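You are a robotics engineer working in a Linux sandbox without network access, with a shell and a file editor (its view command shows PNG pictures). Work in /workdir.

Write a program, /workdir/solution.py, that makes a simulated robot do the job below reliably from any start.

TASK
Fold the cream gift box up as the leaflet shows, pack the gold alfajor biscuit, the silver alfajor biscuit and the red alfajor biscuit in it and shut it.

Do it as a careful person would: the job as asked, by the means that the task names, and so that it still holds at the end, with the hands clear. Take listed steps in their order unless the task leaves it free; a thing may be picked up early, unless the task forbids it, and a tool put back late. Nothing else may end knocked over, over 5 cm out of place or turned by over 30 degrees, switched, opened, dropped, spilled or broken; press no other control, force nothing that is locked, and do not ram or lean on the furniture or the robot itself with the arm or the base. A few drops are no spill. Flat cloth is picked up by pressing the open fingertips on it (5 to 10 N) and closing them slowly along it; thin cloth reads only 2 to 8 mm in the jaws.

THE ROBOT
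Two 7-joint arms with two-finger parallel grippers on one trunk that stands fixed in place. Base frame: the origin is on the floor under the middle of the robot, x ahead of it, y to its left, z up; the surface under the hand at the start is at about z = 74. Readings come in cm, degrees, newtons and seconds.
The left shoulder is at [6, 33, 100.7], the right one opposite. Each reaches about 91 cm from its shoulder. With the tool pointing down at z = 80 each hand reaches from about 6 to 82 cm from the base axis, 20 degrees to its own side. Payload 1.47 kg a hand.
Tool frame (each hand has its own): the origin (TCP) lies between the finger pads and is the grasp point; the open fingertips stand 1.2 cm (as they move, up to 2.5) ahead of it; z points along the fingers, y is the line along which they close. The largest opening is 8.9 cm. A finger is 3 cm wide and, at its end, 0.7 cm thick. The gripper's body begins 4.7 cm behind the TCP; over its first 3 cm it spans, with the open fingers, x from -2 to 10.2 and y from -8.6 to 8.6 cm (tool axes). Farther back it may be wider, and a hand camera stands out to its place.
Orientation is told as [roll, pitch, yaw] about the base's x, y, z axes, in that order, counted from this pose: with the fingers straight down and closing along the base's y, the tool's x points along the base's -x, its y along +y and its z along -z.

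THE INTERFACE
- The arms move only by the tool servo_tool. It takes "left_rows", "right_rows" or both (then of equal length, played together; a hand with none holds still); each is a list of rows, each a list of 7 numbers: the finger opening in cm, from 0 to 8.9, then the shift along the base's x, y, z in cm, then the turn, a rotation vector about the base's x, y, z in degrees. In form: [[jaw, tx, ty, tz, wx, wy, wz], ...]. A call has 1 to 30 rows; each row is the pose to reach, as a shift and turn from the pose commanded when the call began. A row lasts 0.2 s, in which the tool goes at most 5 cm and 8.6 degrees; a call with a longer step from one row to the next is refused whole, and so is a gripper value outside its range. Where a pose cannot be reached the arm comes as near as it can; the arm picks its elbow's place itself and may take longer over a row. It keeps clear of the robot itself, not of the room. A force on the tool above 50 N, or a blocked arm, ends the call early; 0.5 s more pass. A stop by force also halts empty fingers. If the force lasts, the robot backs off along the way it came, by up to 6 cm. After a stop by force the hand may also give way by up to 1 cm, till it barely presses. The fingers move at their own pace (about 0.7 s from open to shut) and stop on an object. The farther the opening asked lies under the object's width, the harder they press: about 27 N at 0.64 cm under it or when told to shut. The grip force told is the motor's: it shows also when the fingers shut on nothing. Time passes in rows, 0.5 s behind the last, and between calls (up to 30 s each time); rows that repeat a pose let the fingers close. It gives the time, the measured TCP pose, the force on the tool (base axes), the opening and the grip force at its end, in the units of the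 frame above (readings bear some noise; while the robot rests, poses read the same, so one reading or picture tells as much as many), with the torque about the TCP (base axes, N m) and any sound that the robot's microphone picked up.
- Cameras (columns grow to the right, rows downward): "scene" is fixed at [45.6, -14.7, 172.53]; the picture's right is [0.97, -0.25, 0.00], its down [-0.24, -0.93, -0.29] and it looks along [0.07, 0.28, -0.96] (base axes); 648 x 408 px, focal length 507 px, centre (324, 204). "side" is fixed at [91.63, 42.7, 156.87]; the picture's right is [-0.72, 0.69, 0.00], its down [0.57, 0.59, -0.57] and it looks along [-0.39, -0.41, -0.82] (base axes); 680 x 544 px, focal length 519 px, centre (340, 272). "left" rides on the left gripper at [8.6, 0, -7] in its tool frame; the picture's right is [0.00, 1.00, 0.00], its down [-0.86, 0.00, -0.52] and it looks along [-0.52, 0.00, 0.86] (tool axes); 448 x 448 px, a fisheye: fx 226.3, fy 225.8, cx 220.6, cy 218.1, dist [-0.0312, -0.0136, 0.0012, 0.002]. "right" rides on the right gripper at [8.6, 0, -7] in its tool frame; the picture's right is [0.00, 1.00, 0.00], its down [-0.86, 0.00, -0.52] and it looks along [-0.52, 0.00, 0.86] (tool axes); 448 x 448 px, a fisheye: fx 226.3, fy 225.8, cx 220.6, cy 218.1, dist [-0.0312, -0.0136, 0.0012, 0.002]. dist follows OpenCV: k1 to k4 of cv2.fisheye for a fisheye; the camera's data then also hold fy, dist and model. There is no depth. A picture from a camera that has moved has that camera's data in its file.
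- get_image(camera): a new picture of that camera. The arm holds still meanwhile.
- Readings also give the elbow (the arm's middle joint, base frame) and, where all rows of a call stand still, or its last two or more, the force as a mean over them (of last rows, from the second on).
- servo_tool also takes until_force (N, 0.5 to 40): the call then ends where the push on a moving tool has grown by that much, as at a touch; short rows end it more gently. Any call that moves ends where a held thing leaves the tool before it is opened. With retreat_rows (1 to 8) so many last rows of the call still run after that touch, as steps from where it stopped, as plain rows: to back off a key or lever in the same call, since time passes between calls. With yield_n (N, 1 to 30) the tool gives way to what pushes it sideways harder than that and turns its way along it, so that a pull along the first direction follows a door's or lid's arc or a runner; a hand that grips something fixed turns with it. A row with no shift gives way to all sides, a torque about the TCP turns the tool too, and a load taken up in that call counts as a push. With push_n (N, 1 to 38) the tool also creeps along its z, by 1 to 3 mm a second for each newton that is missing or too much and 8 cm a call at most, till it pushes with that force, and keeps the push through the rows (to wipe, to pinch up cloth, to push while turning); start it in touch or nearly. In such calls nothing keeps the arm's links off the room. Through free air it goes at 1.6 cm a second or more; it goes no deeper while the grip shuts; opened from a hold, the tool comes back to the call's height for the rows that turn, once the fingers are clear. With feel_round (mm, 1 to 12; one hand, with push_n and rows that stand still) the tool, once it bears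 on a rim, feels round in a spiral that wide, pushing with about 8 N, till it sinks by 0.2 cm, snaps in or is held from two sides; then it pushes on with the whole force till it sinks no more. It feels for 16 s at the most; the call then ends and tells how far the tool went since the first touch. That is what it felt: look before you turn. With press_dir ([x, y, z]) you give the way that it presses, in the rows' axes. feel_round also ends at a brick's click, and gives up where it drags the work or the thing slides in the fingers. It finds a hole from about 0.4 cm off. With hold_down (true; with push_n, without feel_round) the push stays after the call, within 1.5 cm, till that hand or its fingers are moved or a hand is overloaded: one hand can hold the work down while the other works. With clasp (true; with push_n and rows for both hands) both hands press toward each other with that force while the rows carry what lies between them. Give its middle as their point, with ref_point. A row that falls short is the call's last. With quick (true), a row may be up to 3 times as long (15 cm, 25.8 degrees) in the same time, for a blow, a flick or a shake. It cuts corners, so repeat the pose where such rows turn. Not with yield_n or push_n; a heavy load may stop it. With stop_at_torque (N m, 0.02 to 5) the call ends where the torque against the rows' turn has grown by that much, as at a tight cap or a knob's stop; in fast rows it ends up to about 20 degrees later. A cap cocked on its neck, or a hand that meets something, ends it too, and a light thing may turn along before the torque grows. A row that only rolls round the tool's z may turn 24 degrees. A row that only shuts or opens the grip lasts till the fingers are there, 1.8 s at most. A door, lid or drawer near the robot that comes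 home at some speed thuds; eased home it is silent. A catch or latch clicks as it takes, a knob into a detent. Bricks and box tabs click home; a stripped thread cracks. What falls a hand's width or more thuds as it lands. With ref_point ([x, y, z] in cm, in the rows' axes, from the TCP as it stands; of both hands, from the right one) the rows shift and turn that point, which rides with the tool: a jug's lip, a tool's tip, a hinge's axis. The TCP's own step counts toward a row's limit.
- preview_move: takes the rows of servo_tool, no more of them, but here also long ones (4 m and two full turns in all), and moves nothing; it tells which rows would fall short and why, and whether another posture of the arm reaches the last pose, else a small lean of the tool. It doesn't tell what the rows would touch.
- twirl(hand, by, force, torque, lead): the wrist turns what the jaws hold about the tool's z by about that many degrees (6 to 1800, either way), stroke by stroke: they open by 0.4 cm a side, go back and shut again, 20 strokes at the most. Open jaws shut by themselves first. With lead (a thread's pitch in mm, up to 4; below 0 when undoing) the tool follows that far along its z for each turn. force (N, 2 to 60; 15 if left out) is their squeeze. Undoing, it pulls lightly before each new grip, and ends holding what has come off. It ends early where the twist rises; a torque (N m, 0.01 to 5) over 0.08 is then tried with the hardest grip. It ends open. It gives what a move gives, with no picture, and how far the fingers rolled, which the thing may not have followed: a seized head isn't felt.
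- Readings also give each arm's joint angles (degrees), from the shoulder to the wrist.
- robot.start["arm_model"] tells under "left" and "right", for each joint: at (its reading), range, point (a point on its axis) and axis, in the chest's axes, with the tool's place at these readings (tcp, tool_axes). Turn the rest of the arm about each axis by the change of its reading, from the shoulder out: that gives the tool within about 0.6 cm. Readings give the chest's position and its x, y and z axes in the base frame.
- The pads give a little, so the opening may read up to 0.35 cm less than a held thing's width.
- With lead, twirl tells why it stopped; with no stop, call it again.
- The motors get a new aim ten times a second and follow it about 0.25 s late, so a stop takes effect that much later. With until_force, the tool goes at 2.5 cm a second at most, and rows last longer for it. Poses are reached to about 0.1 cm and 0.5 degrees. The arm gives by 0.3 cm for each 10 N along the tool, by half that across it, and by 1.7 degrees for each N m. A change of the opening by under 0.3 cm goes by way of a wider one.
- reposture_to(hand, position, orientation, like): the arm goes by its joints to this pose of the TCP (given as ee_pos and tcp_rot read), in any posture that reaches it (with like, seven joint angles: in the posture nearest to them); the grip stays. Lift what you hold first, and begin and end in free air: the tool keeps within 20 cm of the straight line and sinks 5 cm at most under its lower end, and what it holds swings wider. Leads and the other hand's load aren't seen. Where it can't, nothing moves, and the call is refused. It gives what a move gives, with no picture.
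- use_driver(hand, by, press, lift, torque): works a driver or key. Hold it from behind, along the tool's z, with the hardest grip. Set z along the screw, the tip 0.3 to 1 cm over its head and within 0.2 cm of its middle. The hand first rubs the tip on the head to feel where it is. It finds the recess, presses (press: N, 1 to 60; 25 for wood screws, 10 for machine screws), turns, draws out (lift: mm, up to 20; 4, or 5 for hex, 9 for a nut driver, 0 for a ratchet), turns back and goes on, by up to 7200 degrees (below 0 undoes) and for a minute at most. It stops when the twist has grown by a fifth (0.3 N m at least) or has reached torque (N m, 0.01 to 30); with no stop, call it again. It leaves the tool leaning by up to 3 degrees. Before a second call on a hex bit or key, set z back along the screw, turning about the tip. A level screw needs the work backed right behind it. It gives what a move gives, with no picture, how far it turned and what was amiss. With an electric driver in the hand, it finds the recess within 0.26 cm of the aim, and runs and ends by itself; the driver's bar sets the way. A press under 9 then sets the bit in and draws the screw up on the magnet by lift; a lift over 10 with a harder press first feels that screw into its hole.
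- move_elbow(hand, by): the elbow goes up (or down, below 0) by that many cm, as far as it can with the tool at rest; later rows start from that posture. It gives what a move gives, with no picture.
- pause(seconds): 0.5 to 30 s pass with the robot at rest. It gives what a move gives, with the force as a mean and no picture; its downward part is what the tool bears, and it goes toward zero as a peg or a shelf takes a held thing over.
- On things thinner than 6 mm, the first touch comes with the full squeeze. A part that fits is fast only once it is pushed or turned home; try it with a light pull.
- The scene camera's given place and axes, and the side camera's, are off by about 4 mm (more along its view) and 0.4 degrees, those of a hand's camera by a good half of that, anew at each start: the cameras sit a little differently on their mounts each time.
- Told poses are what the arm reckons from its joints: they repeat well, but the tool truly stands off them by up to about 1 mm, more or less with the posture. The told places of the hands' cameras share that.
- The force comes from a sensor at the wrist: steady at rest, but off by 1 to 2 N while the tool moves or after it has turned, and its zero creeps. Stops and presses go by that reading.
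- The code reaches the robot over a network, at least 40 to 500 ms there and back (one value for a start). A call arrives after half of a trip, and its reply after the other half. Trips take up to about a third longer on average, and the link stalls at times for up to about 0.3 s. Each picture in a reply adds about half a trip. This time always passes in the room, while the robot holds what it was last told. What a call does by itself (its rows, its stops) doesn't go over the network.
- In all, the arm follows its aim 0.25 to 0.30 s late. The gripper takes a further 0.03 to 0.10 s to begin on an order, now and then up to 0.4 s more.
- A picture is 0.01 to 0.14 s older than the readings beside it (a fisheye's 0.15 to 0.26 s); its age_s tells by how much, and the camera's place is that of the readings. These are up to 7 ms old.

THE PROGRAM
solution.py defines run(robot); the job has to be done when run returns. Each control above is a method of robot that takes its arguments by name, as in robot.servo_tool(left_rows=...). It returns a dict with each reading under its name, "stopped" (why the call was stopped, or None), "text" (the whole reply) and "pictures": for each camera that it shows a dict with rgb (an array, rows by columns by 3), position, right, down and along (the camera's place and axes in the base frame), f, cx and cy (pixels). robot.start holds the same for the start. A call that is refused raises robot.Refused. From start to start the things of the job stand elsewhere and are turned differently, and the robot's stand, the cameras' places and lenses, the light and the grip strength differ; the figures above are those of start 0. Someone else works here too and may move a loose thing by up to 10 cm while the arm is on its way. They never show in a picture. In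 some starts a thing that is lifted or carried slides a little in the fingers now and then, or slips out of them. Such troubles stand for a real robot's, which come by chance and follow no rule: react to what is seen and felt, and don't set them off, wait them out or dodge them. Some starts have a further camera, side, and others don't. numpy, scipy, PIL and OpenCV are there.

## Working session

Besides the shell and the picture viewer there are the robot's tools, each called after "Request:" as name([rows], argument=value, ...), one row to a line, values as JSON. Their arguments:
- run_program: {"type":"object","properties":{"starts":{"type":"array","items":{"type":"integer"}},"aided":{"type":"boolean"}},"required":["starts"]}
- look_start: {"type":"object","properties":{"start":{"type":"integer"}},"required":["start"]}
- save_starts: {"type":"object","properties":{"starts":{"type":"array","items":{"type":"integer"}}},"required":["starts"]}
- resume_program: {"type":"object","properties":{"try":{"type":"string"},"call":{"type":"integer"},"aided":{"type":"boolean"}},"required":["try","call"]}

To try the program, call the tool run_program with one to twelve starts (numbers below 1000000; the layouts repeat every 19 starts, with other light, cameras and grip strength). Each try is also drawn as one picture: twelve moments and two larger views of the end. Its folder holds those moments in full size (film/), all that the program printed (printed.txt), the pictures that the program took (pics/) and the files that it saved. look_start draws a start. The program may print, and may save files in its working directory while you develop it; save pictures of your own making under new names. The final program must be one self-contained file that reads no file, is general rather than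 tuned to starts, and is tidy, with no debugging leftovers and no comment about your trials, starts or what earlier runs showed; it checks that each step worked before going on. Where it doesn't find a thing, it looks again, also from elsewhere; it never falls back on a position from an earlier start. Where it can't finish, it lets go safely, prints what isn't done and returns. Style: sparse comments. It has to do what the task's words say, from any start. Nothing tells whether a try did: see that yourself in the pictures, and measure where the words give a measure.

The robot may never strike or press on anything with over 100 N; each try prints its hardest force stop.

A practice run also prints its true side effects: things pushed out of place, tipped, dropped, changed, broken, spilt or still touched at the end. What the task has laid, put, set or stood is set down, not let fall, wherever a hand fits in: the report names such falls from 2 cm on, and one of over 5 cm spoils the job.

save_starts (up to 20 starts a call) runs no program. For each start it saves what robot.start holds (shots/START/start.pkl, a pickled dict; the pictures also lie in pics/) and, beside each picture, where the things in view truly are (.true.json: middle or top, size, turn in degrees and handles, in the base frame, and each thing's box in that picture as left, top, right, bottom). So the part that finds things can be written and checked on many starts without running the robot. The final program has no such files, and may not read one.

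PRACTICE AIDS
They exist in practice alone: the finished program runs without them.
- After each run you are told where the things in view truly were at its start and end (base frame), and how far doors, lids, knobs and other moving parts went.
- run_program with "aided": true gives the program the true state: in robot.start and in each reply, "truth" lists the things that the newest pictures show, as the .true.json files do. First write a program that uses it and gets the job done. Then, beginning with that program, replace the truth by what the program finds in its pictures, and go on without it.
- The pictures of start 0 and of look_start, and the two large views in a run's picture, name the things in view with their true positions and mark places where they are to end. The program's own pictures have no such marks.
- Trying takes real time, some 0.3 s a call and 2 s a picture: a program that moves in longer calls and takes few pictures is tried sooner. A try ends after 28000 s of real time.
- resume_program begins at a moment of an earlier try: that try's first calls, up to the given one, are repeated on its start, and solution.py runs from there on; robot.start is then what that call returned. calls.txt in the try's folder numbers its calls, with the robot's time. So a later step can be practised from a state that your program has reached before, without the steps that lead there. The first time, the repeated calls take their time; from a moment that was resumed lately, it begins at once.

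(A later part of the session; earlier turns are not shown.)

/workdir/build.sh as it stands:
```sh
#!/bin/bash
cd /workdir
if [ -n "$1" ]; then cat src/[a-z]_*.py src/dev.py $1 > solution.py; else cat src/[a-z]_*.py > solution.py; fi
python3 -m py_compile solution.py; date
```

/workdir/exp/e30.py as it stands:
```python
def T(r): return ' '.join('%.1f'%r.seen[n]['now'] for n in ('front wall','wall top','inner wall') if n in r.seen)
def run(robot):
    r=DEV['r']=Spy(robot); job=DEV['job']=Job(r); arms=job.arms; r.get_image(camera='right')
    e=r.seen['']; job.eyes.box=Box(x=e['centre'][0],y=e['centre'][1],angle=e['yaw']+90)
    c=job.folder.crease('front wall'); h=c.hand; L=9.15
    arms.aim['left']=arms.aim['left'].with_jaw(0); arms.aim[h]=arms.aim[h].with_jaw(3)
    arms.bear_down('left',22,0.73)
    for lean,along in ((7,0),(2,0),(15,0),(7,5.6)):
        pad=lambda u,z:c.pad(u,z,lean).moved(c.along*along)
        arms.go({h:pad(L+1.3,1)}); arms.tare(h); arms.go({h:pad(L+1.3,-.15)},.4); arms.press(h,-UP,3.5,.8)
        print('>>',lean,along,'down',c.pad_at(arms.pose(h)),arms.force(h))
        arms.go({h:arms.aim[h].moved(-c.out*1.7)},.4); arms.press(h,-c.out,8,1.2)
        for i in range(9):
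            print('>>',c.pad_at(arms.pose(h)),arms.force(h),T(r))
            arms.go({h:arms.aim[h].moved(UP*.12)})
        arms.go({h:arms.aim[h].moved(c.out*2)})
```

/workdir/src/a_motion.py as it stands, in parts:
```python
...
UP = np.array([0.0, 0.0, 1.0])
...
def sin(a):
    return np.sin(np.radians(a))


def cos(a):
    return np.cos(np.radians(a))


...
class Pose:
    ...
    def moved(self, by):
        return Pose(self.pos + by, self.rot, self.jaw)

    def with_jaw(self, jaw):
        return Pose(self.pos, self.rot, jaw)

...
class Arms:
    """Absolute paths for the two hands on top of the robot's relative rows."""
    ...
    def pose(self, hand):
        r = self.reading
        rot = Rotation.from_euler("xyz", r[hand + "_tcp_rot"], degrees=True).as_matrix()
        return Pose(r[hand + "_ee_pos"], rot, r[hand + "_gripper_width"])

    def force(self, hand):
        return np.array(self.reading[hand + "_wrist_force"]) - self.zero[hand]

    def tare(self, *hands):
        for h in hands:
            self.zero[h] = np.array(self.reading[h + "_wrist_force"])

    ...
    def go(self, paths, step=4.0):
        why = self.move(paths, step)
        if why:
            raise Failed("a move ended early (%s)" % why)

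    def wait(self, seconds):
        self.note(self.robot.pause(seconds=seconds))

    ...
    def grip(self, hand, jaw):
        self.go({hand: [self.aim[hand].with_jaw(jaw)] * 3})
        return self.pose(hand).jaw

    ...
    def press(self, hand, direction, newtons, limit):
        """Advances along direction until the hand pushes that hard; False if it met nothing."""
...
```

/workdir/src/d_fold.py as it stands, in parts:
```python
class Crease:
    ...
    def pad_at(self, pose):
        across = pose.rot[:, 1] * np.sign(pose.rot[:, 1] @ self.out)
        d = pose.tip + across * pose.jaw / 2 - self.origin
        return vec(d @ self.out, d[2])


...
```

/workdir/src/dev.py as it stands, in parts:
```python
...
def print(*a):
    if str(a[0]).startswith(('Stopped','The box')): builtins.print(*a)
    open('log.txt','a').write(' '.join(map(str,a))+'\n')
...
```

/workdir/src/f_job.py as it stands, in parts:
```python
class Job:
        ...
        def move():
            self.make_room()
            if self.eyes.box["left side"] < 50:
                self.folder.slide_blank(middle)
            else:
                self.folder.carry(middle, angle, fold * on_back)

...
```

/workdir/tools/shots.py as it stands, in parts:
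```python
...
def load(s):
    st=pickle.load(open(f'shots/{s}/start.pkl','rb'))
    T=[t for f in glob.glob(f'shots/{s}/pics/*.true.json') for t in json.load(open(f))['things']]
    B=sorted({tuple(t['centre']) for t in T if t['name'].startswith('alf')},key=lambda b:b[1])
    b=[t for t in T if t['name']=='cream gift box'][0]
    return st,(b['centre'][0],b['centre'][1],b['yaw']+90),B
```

```bash
cd /workdir && python3 - <<'E'
s=open('exp/e30.py').read()
s=s[:s.index('    for lean,along')]+'''    for lean,N,v,along in ((7,9,.43,0),(7,9,.43,0),(7,9,.12,0),(7,12,.12,0),(7,5,.43,0),(7,3.5,.43,0),(11,9,.43,0),(11,5,.43,0),(15,9,.43,0),(15,5,.43,0),(11,5,.12,0),(7,9,.43,5.6)):
        pad=lambda u,z:c.pad(u,z,lean).moved(c.along*along)
        arms.go({h:pad(L+1,1)}); arms.tare(h); arms.go({h:pad(L+1,-.15)},.4); arms.press(h,-UP,3.5,.8)
        arms.go({h:arms.aim[h].moved(-c.out*(.9+N/11))},.4); arms.press(h,-c.out,N,1.2)
        a=(c.pad_at(arms.pose(h)),arms.force(h),'%.1f'%arms.reading['right_tcp_rot'][0],T(r))
        arms.go({h:arms.aim[h].moved(UP*1.28)},v)
        print('>>',lean,N,v,*a,'->',c.pad_at(arms.pose(h)),arms.force(h),T(r))
        arms.go({h:arms.aim[h].moved(c.out*2)})
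'''
open('exp/e31.py','w').write(s)
E
./build.sh exp/e31.py
```

```text
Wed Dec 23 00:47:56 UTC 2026
```

Request:
resume_program(try="031_start17", call=217, aided=true)

```text
start 17: the program ran to its end; ended at 489 s after 70 calls; force stops 0; side effects: gift is still touched; picture: runs/033_start17/film.png
truly, at the start (base frame, cm): cream gift box middle [63.3, -3.3, 74.1], turned 117.0 degrees; alfajor biscuit middle [54.1, 19.4, 74.9], turned -62.0 degrees; cream gift box inside top [63.2, -3.4, 74.3], turned 117.0 degrees; alfajor biscuit middle [77.5, -24.6, 74.9], turned 77.0 degrees; alfajor biscuit middle [71.7, 21.0, 74.9], turned 85.0 degrees; cream gift box lid flap middle [43.8, -13.4, 74.1], turned to 0.0 degrees (shut 90.0, open 0.0); cream gift box lid middle [49.9, -10.3, 74.1], turned to -0.0 degrees (shut 90.0, open 0.0); cream gift box left lid wing middle [54.8, -20.4, 74.1], turned to 0.0 degrees (shut 90.0, open 0.0); cream gift box back wall middle [56.4, -6.9, 74.1], turned to -0.0 degrees (shut 90.0, open 0.0); cream gift box right lid wing middle [44.5, -0.4, 74.1], turned to 0.0 degrees (shut 90.0, open 0.0); cream gift box left back ear middle [62.1, -17.8, 74.1], turned to 0.0 degrees (shut 90.0, open 0.0); cream gift box right back ear middle [50.8, 4.0, 74.1], turned to 0.0 degrees (shut 90.0, open 0.0); cream gift box right side middle [57.7, 7.6, 74.1], turned to 0.0 degrees (shut 90.0, open 0.0); cream gift box left side middle [69.0, -14.3, 74.1], turned to 0.0 degrees (shut 90.0, open 0.0); cream gift box right front ear middle [64.8, 11.3, 74.1], turned to -0.0 degrees (shut 90.0, open 0.0)
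truly, at the end (base frame, cm): cream gift box middle [55.2, -3.3, 74.1], turned 0.0 degrees; alfajor biscuit middle [51.6, 32.1, 74.9], turned -62.0 degrees; cream gift box inside top [55.2, -3.2, 74.3], turned 0.0 degrees; alfajor biscuit middle [77.5, -24.6, 74.9], turned 77.0 degrees; alfajor biscuit middle [67.4, 29.9, 74.9], turned 85.0 degrees; cream gift box back wall middle [55.2, 4.5, 74.1], turned to 0.1 degrees (shut 90.0, open 0.0); cream gift box inner wall middle [55.3, -16.1, 74.3], turned to 1.2 degrees (shut 90.0, open 0.0); cream gift box wall top middle [55.3, -13.7, 74.2], turned to 1.0 degrees (shut 90.0, open 0.0); cream gift box left back ear middle [47.2, 2.3, 76.6], turned to 82.3 degrees (shut 90.0, open 0.0); cream gift box right back ear middle [63.5, 2.3, 76.8], turned to 83.2 degrees (shut 90.0, open 0.0); cream gift box front wall middle [55.3, -11.2, 74.2], turned to 0.4 degrees (shut 90.0, open 0.0); cream gift box right front ear middle [63.3, -8.9, 76.9], turned to 84.2 degrees (shut 90.0, open 0.0); cream gift box left side middle [44.8, -3.4, 76.3], turned to 82.3 degrees (shut 90.0, open 0.0); cream gift box right side middle [65.9, -3.3, 76.3], turned to 76.9 degrees (shut 90.0, open 0.0); cream gift box lid middle [55.2, 11.8, 74.2], turned to -0.1 degrees (shut 90.0, open 0.0); cream gift box left front ear middle [47.5, -9.0, 76.6], turned to 84.3 degrees (shut 90.0, open 0.0)
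truly, parts that move: cream gift box lid flap turns from 90 (shut) to 0 (open) degrees: 0 at the start, 0 to 0 on the way, 0 at the end; cream gift box lid turns from 90 (shut) to 0 (open) degrees: -0 at the start, -0.1 to -0 on the way, -0.1 at the end; cream gift box left lid wing turns from 90 (shut) to 0 (open) degrees: 0 at the start, 0 to 0 on the way, 0 at the end; cream gift box back wall turns from 90 (shut) to 0 (open) degrees: -0 at the start, -0 to 0.2 on the way, 0.1 at the end; cream gift box right lid wing turns from 90 (shut) to 0 (open) degrees: 0 at the start, 0 to 0 on the way, 0 at the end; cream gift box left back ear turns from 90 (shut) to 0 (open) degrees: 0 at the start, 0 to 82.3 on the way, 82.3 at the end; cream gift box right back ear turns from 90 (shut) to 0 (open) degrees: 0 at the start, 0 to 83.3 on the way, 83.2 at the end; cream gift box right side turns from 90 (shut) to 0 (open) degrees: 0 at the start, 0 to 76.9 on the way, 76.9 at the end
```

```bash
cd /workdir; grep -E '^(>>|   !|##)' runs/033*/log.txt | tr -s ' ' | cut -c1-130
```

```text
>> 7 9 0.43 [9.09 0.02] [-1.6 -9.8 6.1] -6.6 0.1 -0.1 0.1 -> [9.03 0.93] [-0.4 -7.7 0. ] 3.5 2.6 2.2
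>> 7 9 0.43 [9.08 0.02] [-3.1 -9.4 6.2] -6.5 0.5 1.1 1.1 -> [9.03 0.96] [-0.3 -7.2 -0.3] 5.1 2.9 2.3
>> 7 9 0.12 [9.11 0.01] [ -1.6 -10.3 6.2] -6.5 0.1 1.0 1.1 -> [9.04 0.91] [ 1.3 -8.1 0.2] 4.6 2.7 2.2
>> 7 12 0.12 [9.07 0.02] [ -3.8 -13.5 7.4] -6.3 0.3 1.1 1.1 -> [8.95 0.87] [ -0.6 -10.9 0.5] 4.3 2.9 2.4
>> 7 5 0.43 [ 9.03 -0. ] [-0.7 -4.4 4.6] -7.0 0.1 1.0 1.1 -> [8.97 1. ] [-0.5 -2.9 -0.7] 4.8 2.3 1.8
>> 7 3.5 0.43 [9.03 0.02] [-1.9 -4. 3.4] -7.0 0.3 1.1 1.2 -> [8.94 1.09] [-0.4 -2.3 -0.6] 5.8 2.8 2.2
>> 11 9 0.43 [9.01 0.07] [-2.5 -9.3 6.3] -10.5 -0.0 1.0 1.1 -> [8.92 1.04] [-0.1 -7.7 0.1] 4.5 3.0 2.5
>> 11 5 0.43 [9.03 0.07] [-2.8 -5. 5.4] -10.8 0.3 1.0 1.1 -> [8.97 1.11] [-0.5 -3. -0.3] 5.7 2.7 2.1
>> 15 9 0.43 [9. 0.1] [-2.1 -9.3 7.5] -14.6 0.1 1.0 1.1 -> [8.96 0.89] [-0.1 -7. 0.1] 4.1 2.4 1.9
>> 15 5 0.43 [9.03 0.1 ] [-1. -4.1 4.5] -15.0 0.4 1.1 1.2 -> [8.95 1.08] [-0.3 -1.8 -0.9] 5.1 2.4 1.9
>> 11 5 0.12 [9.05 0.02] [-0.7 -4.2 5.7] -10.8 0.1 1.1 1.2 -> [8.97 1. ] [ 0.1 -2.5 -0.9] 5.1 2.4 1.8
>> 7 9 0.43 [9.28 0.01] [-1.2 -9.8 5.5] -6.2 0.3 1.1 1.1 -> [9.21 0.93] [ 1.6 -7.6 -0.2] 4.5 2.9 2.3
```

```bash
cd /workdir; python3 - <<'E'
s=open('exp/e30.py').read()
s=s[:s.index('    for lean,along')]+'''    def bite(N):
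        arms.go({h:c.pad(L+1,1,7)}); arms.tare(h); arms.go({h:c.pad(L+1,-.15,7)},.4); arms.press(h,-UP,3.5,.8)
        arms.go({h:arms.aim[h].moved(-c.out*(.9+N/11))},.4); arms.press(h,-c.out,N,1.2)
        return c.pad_at(arms.aim[h])[0]
    def show(a): print('>>',a,c.pad_at(arms.pose(h)),arms.force(h)[1:],T(r))
    for N,A in ((9,(15,21,27,33,39,45)),(6,(10,16)),(6,(12,20,28,36,44))):
        R=bite(N); show('bite')
        for a in A: arms.go({h:c.pad(R*cos(a),R*sin(a),7)},.45); show(a)
        u,z=c.pad_at(arms.pose(h))
        if len(A)==2: arms.wait(3); arms.go({h:c.pad(R,.45,7)},.3); show('down')
        arms.go({h:c.pad(L+1,c.pad_at(arms.aim[h])[1],7)},.6); show('off')
'''
open('exp/e32.py','w').write(s)
E
./build.sh exp/e32.py
```

```text
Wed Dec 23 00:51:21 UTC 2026
```

Request:
resume_program(try="031_start17", call=217, aided=true)

```text
start 17: the program ran to its end; ended at 440 s after 31 calls; force stops 0; side effects: gift is still touched; picture: runs/034_start17/film.png
truly, at the start (base frame, cm): cream gift box middle [63.3, -3.3, 74.1], turned 117.0 degrees; alfajor biscuit middle [54.1, 19.4, 74.9], turned -62.0 degrees; cream gift box inside top [63.2, -3.4, 74.3], turned 117.0 degrees; alfajor biscuit middle [77.5, -24.6, 74.9], turned 77.0 degrees; alfajor biscuit middle [71.7, 21.0, 74.9], turned 85.0 degrees; cream gift box lid flap middle [43.8, -13.4, 74.1], turned to 0.0 degrees (shut 90.0, open 0.0); cream gift box lid middle [49.9, -10.3, 74.1], turned to -0.0 degrees (shut 90.0, open 0.0); cream gift box left lid wing middle [54.8, -20.4, 74.1], turned to 0.0 degrees (shut 90.0, open 0.0); cream gift box back wall middle [56.4, -6.9, 74.1], turned to -0.0 degrees (shut 90.0, open 0.0); cream gift box right lid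 wing middle [44.5, -0.4, 74.1], turned to 0.0 degrees (shut 90.0, open 0.0); cream gift box left back ear middle [62.1, -17.8, 74.1], turned to 0.0 degrees (shut 90.0, open 0.0); cream gift box right back ear middle [50.8, 4.0, 74.1], turned to 0.0 degrees (shut 90.0, open 0.0); cream gift box right side middle [57.7, 7.6, 74.1], turned to 0.0 degrees (shut 90.0, open 0.0); cream gift box left side middle [69.0, -14.3, 74.1], turned to 0.0 degrees (shut 90.0, open 0.0); cream gift box right front ear middle [64.8, 11.3, 74.1], turned to -0.0 degrees (shut 90.0, open 0.0)
truly, at the end (base frame, cm): cream gift box middle [55.1, -3.4, 74.1], turned 0.0 degrees; alfajor biscuit middle [51.6, 32.1, 74.9], turned -62.0 degrees; cream gift box inside top [55.1, -3.3, 74.3], turned 0.0 degrees; alfajor biscuit middle [77.5, -24.6, 74.9], turned 77.0 degrees; alfajor biscuit middle [67.4, 29.9, 74.9], turned 85.0 degrees; cream gift box back wall middle [55.1, 4.4, 74.1], turned to 0.2 degrees (shut 90.0, open 0.0); cream gift box inner wall middle [55.1, -16.1, 75.6], turned to 0.3 degrees (shut 90.0, open 0.0); cream gift box left back ear middle [47.1, 2.2, 76.6], turned to 82.3 degrees (shut 90.0, open 0.0); cream gift box right back ear middle [63.4, 2.1, 76.8], turned to 83.2 degrees (shut 90.0, open 0.0); cream gift box wall top middle [55.1, -13.7, 75.1], turned to 0.0 degrees (shut 90.0, open 0.0); cream gift box front wall middle [55.1, -11.2, 74.6], turned to 11.3 degrees (shut 90.0, open 0.0); cream gift box left side middle [44.7, -3.4, 76.3], turned to 82.4 degrees (shut 90.0, open 0.0); cream gift box right side middle [65.8, -3.5, 76.3], turned to 76.9 degrees (shut 90.0, open 0.0); cream gift box lid middle [55.2, 11.7, 74.2], turned to -0.1 degrees (shut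 90.0, open 0.0); cream gift box left front ear middle [47.3, -9.0, 76.6], turned to 84.4 degrees (shut 90.0, open 0.0); cream gift box right front ear middle [63.1, -9.1, 76.9], turned to 84.2 degrees (shut 90.0, open 0.0)
truly, parts that move: cream gift box lid flap turns from 90 (shut) to 0 (open) degrees: 0 at the start, 0 to 0 on the way, 0 at the end; cream gift box lid turns from 90 (shut) to 0 (open) degrees: -0 at the start, -0.1 to -0 on the way, -0.1 at the end; cream gift box left lid wing turns from 90 (shut) to 0 (open) degrees: 0 at the start, 0 to 0 on the way, 0 at the end; cream gift box back wall turns from 90 (shut) to 0 (open) degrees: -0 at the start, -0 to 0.2 on the way, 0.2 at the end; cream gift box right lid wing turns from 90 (shut) to 0 (open) degrees: 0 at the start, 0 to 0 on the way, 0 at the end; cream gift box left back ear turns from 90 (shut) to 0 (open) degrees: 0 at the start, 0 to 82.3 on the way, 82.3 at the end; cream gift box right back ear turns from 90 (shut) to 0 (open) degrees: 0 at the start, 0 to 83.3 on the way, 83.2 at the end; cream gift box right side turns from 90 (shut) to 0 (open) degrees: 0 at the start, 0 to 76.9 on the way, 76.9 at the end
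```

```bash
cd /workdir; grep -E '^(>>|   !|##)' runs/034*/log.txt | tr -s ' ' | cut -c1-130
```

```text
>> bite [9.11 0.02] [-10.1 7. ] 0.1 -0.1 0.1
>> 15 [8.76 2.02] [-7.8 0.8] 7.0 6.4 5.7
>> 21 [8.46 2.86] [-7.9 1.3] 10.0 9.3 8.3
>> 27 [8.04 3.71] [-7.9 1.5] 13.5 12.1 10.8
>> 33 [7.11 4.5 ] [0.3 0.3] 0.6 -0.4 -0.3
>> 39 [6.59 5.3 ] [0.1 0.3] 0.6 -0.4 -0.3
>> 45 [5.98 5.95] [0. 0.3] 0.6 -0.4 -0.3
>> off [10.16 5.94] [0.3 0.3] 0.6 -0.4 -0.3
>> bite [9.1 0.02] [-6.9 5.1] 0.5 -0.4 -0.3
>> 10 [8.94 1.33] [-5. -0.7] 5.5 3.3 2.8
>> 16 [8.77 2.21] [-5.8 -0.3] 8.7 6.0 5.2
>> down [9.06 0.4 ] [-4.6 0. ] 0.7 1.8 1.9
>> off [10.17 0.38] [-0.2 -0.3] 0.5 1.4 1.4
>> bite [9.11 0.01] [-5.1 5.6] 0.4 1.2 1.2
>> 12 [8.9 1.59] [-4.2 -0.2] 7.7 4.4 3.6
>> 20 [8.58 2.74] [-5. -0.4] 12.1 7.9 6.8
>> 28 [8.05 3.89] [-3.8 -0.3] 18.3 10.0 8.7
>> 36 [7.4 4.94] [-4.6 0.6] 26.2 10.0 8.7
>> 44 [6.57 5.95] [-3.5 1. ] 34.7 10.0 8.7
>> off [10.21 6.04] [0.5 0.1] 11.3 0.0 0.3
```

```bash
cd /workdir; grep -E "fetch .*w5\.[0-9]" runs/031_start8/log.txt | head -3 | cut -c1-80; cat > exp/e33.py <<'E'
def run(robot):
    arms=Arms(robot)
    for j in (5.8,5.4,5.1,5.8,5.3,5.0,5.8,5.2,4.9,5.8,4.8,5.8,4.7,4.4):
        w=arms.grip('left',j); print('>>',j,w,arms.reading['left_grasp_force'])
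    arms.grip('left',7)
E
./build.sh exp/e33.py
```

```text
22 33s fetch L(39.8 17.5 0.39 w5.1) Fl(-2 0 3) Fr(-1 1 -2)
23 35s fetch L(44.0 30.5 1.53 w5.1) Fr(-1 1 -3)
24 37s fetch L(44.1 30.5 0.38 w5.1) Fr(-1 1 -3)
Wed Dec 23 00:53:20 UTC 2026
```

Request:
resume_program(try="031_start9", call=21)

```text
start 9: the program ran to its end; ended at 63 s after 19 calls; force stops 0; side effects: alfajor gold broken; picture: runs/035_start9/film.png
truly, at the start (base frame, cm): cream gift box middle [61.4, 5.5, 74.1], turned 134.0 degrees; alfajor biscuit middle [51.4, 25.7, 74.9], turned -92.0 degrees; cream gift box inside top [61.3, 5.4, 74.3], turned 134.0 degrees; alfajor biscuit middle [61.9, -27.6, 74.9], turned 13.0 degrees; alfajor biscuit middle [74.3, 32.3, 74.9], turned -107.0 degrees; cream gift box lid flap middle [45.5, -9.6, 74.1], turned to 0.0 degrees (shut 90.0, open 0.0); cream gift box lid middle [50.5, -4.9, 74.1], turned to -0.0 degrees (shut 90.0, open 0.0); cream gift box left lid wing middle [58.0, -13.2, 74.1], turned to 0.0 degrees (shut 90.0, open 0.0); cream gift box right lid wing middle [42.5, 3.1, 74.1], turned to 0.0 degrees (shut 90.0, open 0.0); cream gift box back wall middle [55.8, 0.2, 74.1], turned to -0.0 degrees (shut 90.0, open 0.0); cream gift box left back ear middle [64.3, -8.7, 74.1], turned to 0.0 degrees (shut 90.0, open 0.0); cream gift box right back ear middle [47.3, 9.1, 74.1], turned to 0.0 degrees (shut 90.0, open 0.0); cream gift box left side middle [69.9, -3.4, 74.1], turned to 0.0 degrees (shut 90.0, open 0.0); cream gift box right side middle [52.9, 14.5, 74.1], turned to 0.0 degrees (shut 90.0, open 0.0); cream gift box right front ear middle [58.8, 20.0, 74.1], turned to -0.0 degrees (shut 90.0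, open 0.0); cream gift box front wall middle [67.1, 10.9, 74.1], turned to -0.0 degrees (shut 90.0, open 0.0)
truly, at the end (base frame, cm): cream gift box middle [61.4, 5.5, 74.1], turned 134.0 degrees; alfajor biscuit middle [51.4, 25.8, 74.9], turned -92.0 degrees; cream gift box inside top [61.3, 5.4, 74.3], turned 134.0 degrees; alfajor biscuit middle [61.9, -27.6, 74.9], turned 13.0 degrees; alfajor biscuit middle [74.3, 32.3, 74.9], turned -107.0 degrees; cream gift box right front ear middle [58.8, 20.0, 74.1], turned to -0.0 degrees (shut 90.0, open 0.0); cream gift box right side middle [52.9, 14.5, 74.1], turned to 0.0 degrees (shut 90.0, open 0.0); cream gift box right back ear middle [47.3, 9.1, 74.1], turned to 0.0 degrees (shut 90.0, open 0.0); cream gift box front wall middle [67.1, 10.9, 74.1], turned to -0.0 degrees (shut 90.0, open 0.0); cream gift box wall top middle [68.9, 12.7, 74.1], turned to -0.0 degrees (shut 90.0, open 0.0); cream gift box inner wall middle [70.7, 14.3, 74.1], turned to -0.0 degrees (shut 90.0, open 0.0); cream gift box right lid wing middle [42.5, 3.1, 74.1], turned to 0.0 degrees (shut 90.0, open 0.0); cream gift box back wall middle [55.8, 0.2, 74.1], turned to -0.0 degrees (shut 90.0, open 0.0); cream gift box lid middle [50.5, -4.9, 74.1], turned to -0.0 degrees (shut 90.0, open 0.0); cream gift box lid flap middle [45.5, -9.6, 74.1], turned to 0.0 degrees (shut 90.0, open 0.0); cream gift box left lid wing middle [58.0, -13.2, 74.1], turned to 0.0 degrees (shut 90.0, open 0.0)
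truly, parts that move: cream gift box lid flap turns from 90 (shut) to 0 (open) degrees: 0 at the start, 0 to 0 on the way, 0 at the end; cream gift box lid turns from 90 (shut) to 0 (open) degrees: -0 at the start, -0 to -0 on the way, -0 at the end; cream gift box left lid wing turns from 90 (shut) to 0 (open) degrees: 0 at the start, 0 to 0 on the way, 0 at the end; cream gift box right lid wing turns from 90 (shut) to 0 (open) degrees: 0 at the start, 0 to 0 on the way, 0 at the end; cream gift box back wall turns from 90 (shut) to 0 (open) degrees: -0 at the start, -0 to -0 on the way, -0 at the end; cream gift box left back ear turns from 90 (shut) to 0 (open) degrees: 0 at the start, 0 to 0 on the way, 0 at the end; cream gift box right back ear turns from 90 (shut) to 0 (open) degrees: 0 at the start, 0 to 0 on the way, 0 at the end; cream gift box left side turns from 90 (shut) to 0 (open) degrees: 0 at the start, 0 to 0 on the way, 0 at the end
```

```bash
cd /workdir; grep -E '^(>>|   !|##)' runs/035*/log.txt | grep -v '>> 5.8' | tr -s ' \n' ' '
```

```text
>> 5.4 5.41 0.0 >> 5.1 5.12 0.2 >> 5.3 5.31 0.0 >> 5.0 5.05 0.2 >> 5.2 5.21 0.0 >> 4.9 4.92 0.0 >> 4.8 4.88 0.7 >> 4.7 4.75 1.5 >> 4.4 4.69 6.5 
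```

```bash
cd /workdir && python3 - <<'E'
import json,glob
for s in range(19):
    T=[t for f in glob.glob(f'shots/{s}/pics/*.true.json') for t in json.load(open(f))['things']]
    print(s,{tuple(t['size']) for t in T if t['name'].startswith('alf')},end='; ')
E
for s in 8 9 2; do echo; echo $s $(grep -E "(carry|raise_back|raise_front) .*w[01]\.[1-9]" runs/031_start$s/log.txt | grep -oE "w[01]\.[1-9]" | tr '\n' ' ');  grep -E "fetch .*w[45]\.[0-9]" runs/031_start$s/log.txt | grep -oE "w[45]\.[0-9]" | tr '\n' ' '; done; ls runs/035_start9/film runs/035_start9/pics | tr '\n' ' '; grep -rh -i -E "grasp|grip" runs/02[0-7]*/log.txt | head -8 | cut -c1-150
```

```text
0 {(5.3, 5.3, 1.8)}; 1 {(5.3, 5.3, 1.8)}; 2 {(5.3, 5.3, 1.8)}; 3 {(5.3, 5.3, 1.8)}; 4 {(5.3, 5.3, 1.8)}; 5 {(5.3, 5.3, 1.8)}; 6 {(5.3, 5.3, 1.8)}; 7 {(5.3, 5.3, 1.8)}; 8 {(5.3, 5.3, 1.8)}; 9 {(5.3, 5.3, 1.8)}; 10 {(5.3, 5.3, 1.8)}; 11 {(5.3, 5.3, 1.8)}; 12 {(5.3, 5.3, 1.8)}; 13 {(5.3, 5.3, 1.8)}; 14 {(5.3, 5.3, 1.8)}; 15 {(5.3, 5.3, 1.8)}; 16 {(5.3, 5.3, 1.8)}; 17 {(5.3, 5.3, 1.8)}; 18 {(5.3, 5.3, 1.8)}; 
8 w0.3 w0.3 w0.3 w0.3 w0.3 w0.9 w0.9 w0.3 w0.3 w0.3 w0.3 w0.3 w0.3
w5.1 w5.1 w5.1 w5.0 w5.0 w5.0 w5.0 w5.0 w5.0 w5.1 w5.0 w5.0 w5.0 w5.0 w5.0 w5.0 w5.0 w5.0 
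9 w0.3 w0.3 w0.3 w0.3 w0.3 w0.3 w0.3 w0.3 w0.3 w0.3 w0.3
w4.7 w4.7 w4.7 w4.8 w4.8 w4.8 w4.7 w4.7 w4.8 w4.8 w4.8 w4.8 w4.7 w4.7 w4.7 w4.9 w4.9 w4.9 
2 w0.3 w0.3 w0.3 w0.3 w0.3 w0.9 w0.9 w0.3 w0.3 w0.3 w0.3 w0.3 w0.3
w4.9 w4.9 w4.9 w4.8 w4.8 w4.8 w4.8 w4.8 w4.8 w4.8 w4.8 w4.8 w4.9 w4.9 w4.9 w4.9 w4.8 w4.8 runs/035_start9/film: 00_0s.png 01_5s.png 02_11s.png 03_17s.png 04_23s.png 05_29s.png 06_41s.png 07_46s.png 08_51s.png 09_57s.png 10_63s.png 11_63s.png grip 13.9 4.93
grip 13.9 4.88
grip 14.7 4.93
grip 14.8 4.93
grip 12.4 4.84
grip 14.6 4.93ls: cannot access 'runs/035_start9/pics': No such file or directory
```

```bash
cd /workdir; cat > exp/e33.py <<'E'
def run(robot):
    arms=Arms(robot); arms.aim['left']=arms.aim['left'].with_jaw(8)
    for j in (5.3,5.0):
        w=arms.grip('left',j); f=arms.reading['left_grasp_force']; F=arms.force('left')
        arms.move({'left':arms.aim['left'].moved(UP)},.5); r=robot.get_image(camera='left')
        print('>>',j,w,f,F,arms.pose('left').jaw,arms.reading['left_grasp_force'],[(t['centre'],t['size']) for t in r['truth'] if t['name'].startswith('alf')][:1])
        arms.move({'left':arms.aim['left'].moved(-UP)},.5)
    arms.grip('left',7)
E
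./build.sh exp/e33.py
```

```text
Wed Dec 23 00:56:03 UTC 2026
```

Request:
resume_program(try="031_start9", call=21, aided=true)

```text
start 9: the program ran to its end; ended at 48 s after 11 calls; force stops 0; side effects: none; picture: runs/036_start9/film.png
truly, at the start (base frame, cm): cream gift box middle [61.4, 5.5, 74.1], turned 134.0 degrees; alfajor biscuit middle [51.4, 25.7, 74.9], turned -92.0 degrees; cream gift box inside top [61.3, 5.4, 74.3], turned 134.0 degrees; alfajor biscuit middle [61.9, -27.6, 74.9], turned 13.0 degrees; alfajor biscuit middle [74.3, 32.3, 74.9], turned -107.0 degrees; cream gift box lid flap middle [45.5, -9.6, 74.1], turned to 0.0 degrees (shut 90.0, open 0.0); cream gift box lid middle [50.5, -4.9, 74.1], turned to -0.0 degrees (shut 90.0, open 0.0); cream gift box left lid wing middle [58.0, -13.2, 74.1], turned to 0.0 degrees (shut 90.0, open 0.0); cream gift box right lid wing middle [42.5, 3.1, 74.1], turned to 0.0 degrees (shut 90.0, open 0.0); cream gift box back wall middle [55.8, 0.2, 74.1], turned to -0.0 degrees (shut 90.0, open 0.0); cream gift box left back ear middle [64.3, -8.7, 74.1], turned to 0.0 degrees (shut 90.0, open 0.0); cream gift box right back ear middle [47.3, 9.1, 74.1], turned to 0.0 degrees (shut 90.0, open 0.0); cream gift box left side middle [69.9, -3.4, 74.1], turned to 0.0 degrees (shut 90.0, open 0.0); cream gift box right side middle [52.9, 14.5, 74.1], turned to 0.0 degrees (shut 90.0, open 0.0); cream gift box right front ear middle [58.8, 20.0, 74.1], turned to -0.0 degrees (shut 90.0, open 0.0); cream gift box front wall middle [67.1, 10.9, 74.1], turned to -0.0 degrees (shut 90.0, open 0.0)
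truly, at the end (base frame, cm): cream gift box middle [61.4, 5.5, 74.1], turned 134.0 degrees; alfajor biscuit middle [51.4, 25.8, 74.9], turned -92.0 degrees; cream gift box inside top [61.3, 5.4, 74.3], turned 134.0 degrees; alfajor biscuit middle [61.9, -27.6, 74.9], turned 13.0 degrees; alfajor biscuit middle [74.3, 32.3, 74.9], turned -107.0 degrees; cream gift box right front ear middle [58.8, 20.0, 74.1], turned to -0.0 degrees (shut 90.0, open 0.0); cream gift box right side middle [52.9, 14.5, 74.1], turned to 0.0 degrees (shut 90.0, open 0.0); cream gift box right back ear middle [47.3, 9.1, 74.1], turned to 0.0 degrees (shut 90.0, open 0.0); cream gift box front wall middle [67.1, 10.9, 74.1], turned to -0.0 degrees (shut 90.0, open 0.0); cream gift box wall top middle [68.9, 12.7, 74.1], turned to -0.0 degrees (shut 90.0, open 0.0); cream gift box inner wall middle [70.7, 14.3, 74.1], turned to -0.0 degrees (shut 90.0, open 0.0); cream gift box right lid wing middle [42.5, 3.1, 74.1], turned to 0.0 degrees (shut 90.0, open 0.0); cream gift box back wall middle [55.8, 0.2, 74.1], turned to -0.0 degrees (shut 90.0, open 0.0); cream gift box lid middle [50.5, -4.9, 74.1], turned to -0.0 degrees (shut 90.0, open 0.0); cream gift box lid flap middle [45.5, -9.6, 74.1], turned to 0.0 degrees (shut 90.0, open 0.0); cream gift box left lid wing middle [58.0, -13.2, 74.1], turned to 0.0 degrees (shut 90.0, open 0.0)
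truly, parts that move: cream gift box lid flap turns from 90 (shut) to 0 (open) degrees: 0 at the start, 0 to 0 on the way, 0 at the end; cream gift box lid turns from 90 (shut) to 0 (open) degrees: -0 at the start, -0 to -0 on the way, -0 at the end; cream gift box left lid wing turns from 90 (shut) to 0 (open) degrees: 0 at the start, 0 to 0 on the way, 0 at the end; cream gift box right lid wing turns from 90 (shut) to 0 (open) degrees: 0 at the start, 0 to 0 on the way, 0 at the end; cream gift box back wall turns from 90 (shut) to 0 (open) degrees: -0 at the start, -0 to -0 on the way, -0 at the end; cream gift box left back ear turns from 90 (shut) to 0 (open) degrees: 0 at the start, 0 to 0 on the way, 0 at the end; cream gift box right back ear turns from 90 (shut) to 0 (open) degrees: 0 at the start, 0 to 0 on the way, 0 at the end; cream gift box left side turns from 90 (shut) to 0 (open) degrees: 0 at the start, 0 to 0 on the way, 0 at the end
```

```bash
cd /workdir; grep -E '^(>>|   !|##)' runs/036*/log.txt; python3 - <<'E'
import glob,numpy as np,PIL.Image as I
f=sorted(glob.glob('runs/036*/pics/*left.png'))[-2:]
I.fromarray(np.hstack([np.array(I.open(x).crop((120,170,330,330)).resize((525,400),I.BICUBIC)) for x in f])).save('v/m.png')
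E
```

```text
>> 5.3 5.28 0.1 [ 0.2 -0.1  0.2] 5.28 0.0 [([51.4, 25.8, 74.9], [5.3, 5.3, 1.8])]
>> 5.0 5.08 0.8 [-0.1  0.   0. ] 5.08 0.7 [([51.4, 25.8, 75.9], [5.3, 5.3, 1.8])]
```

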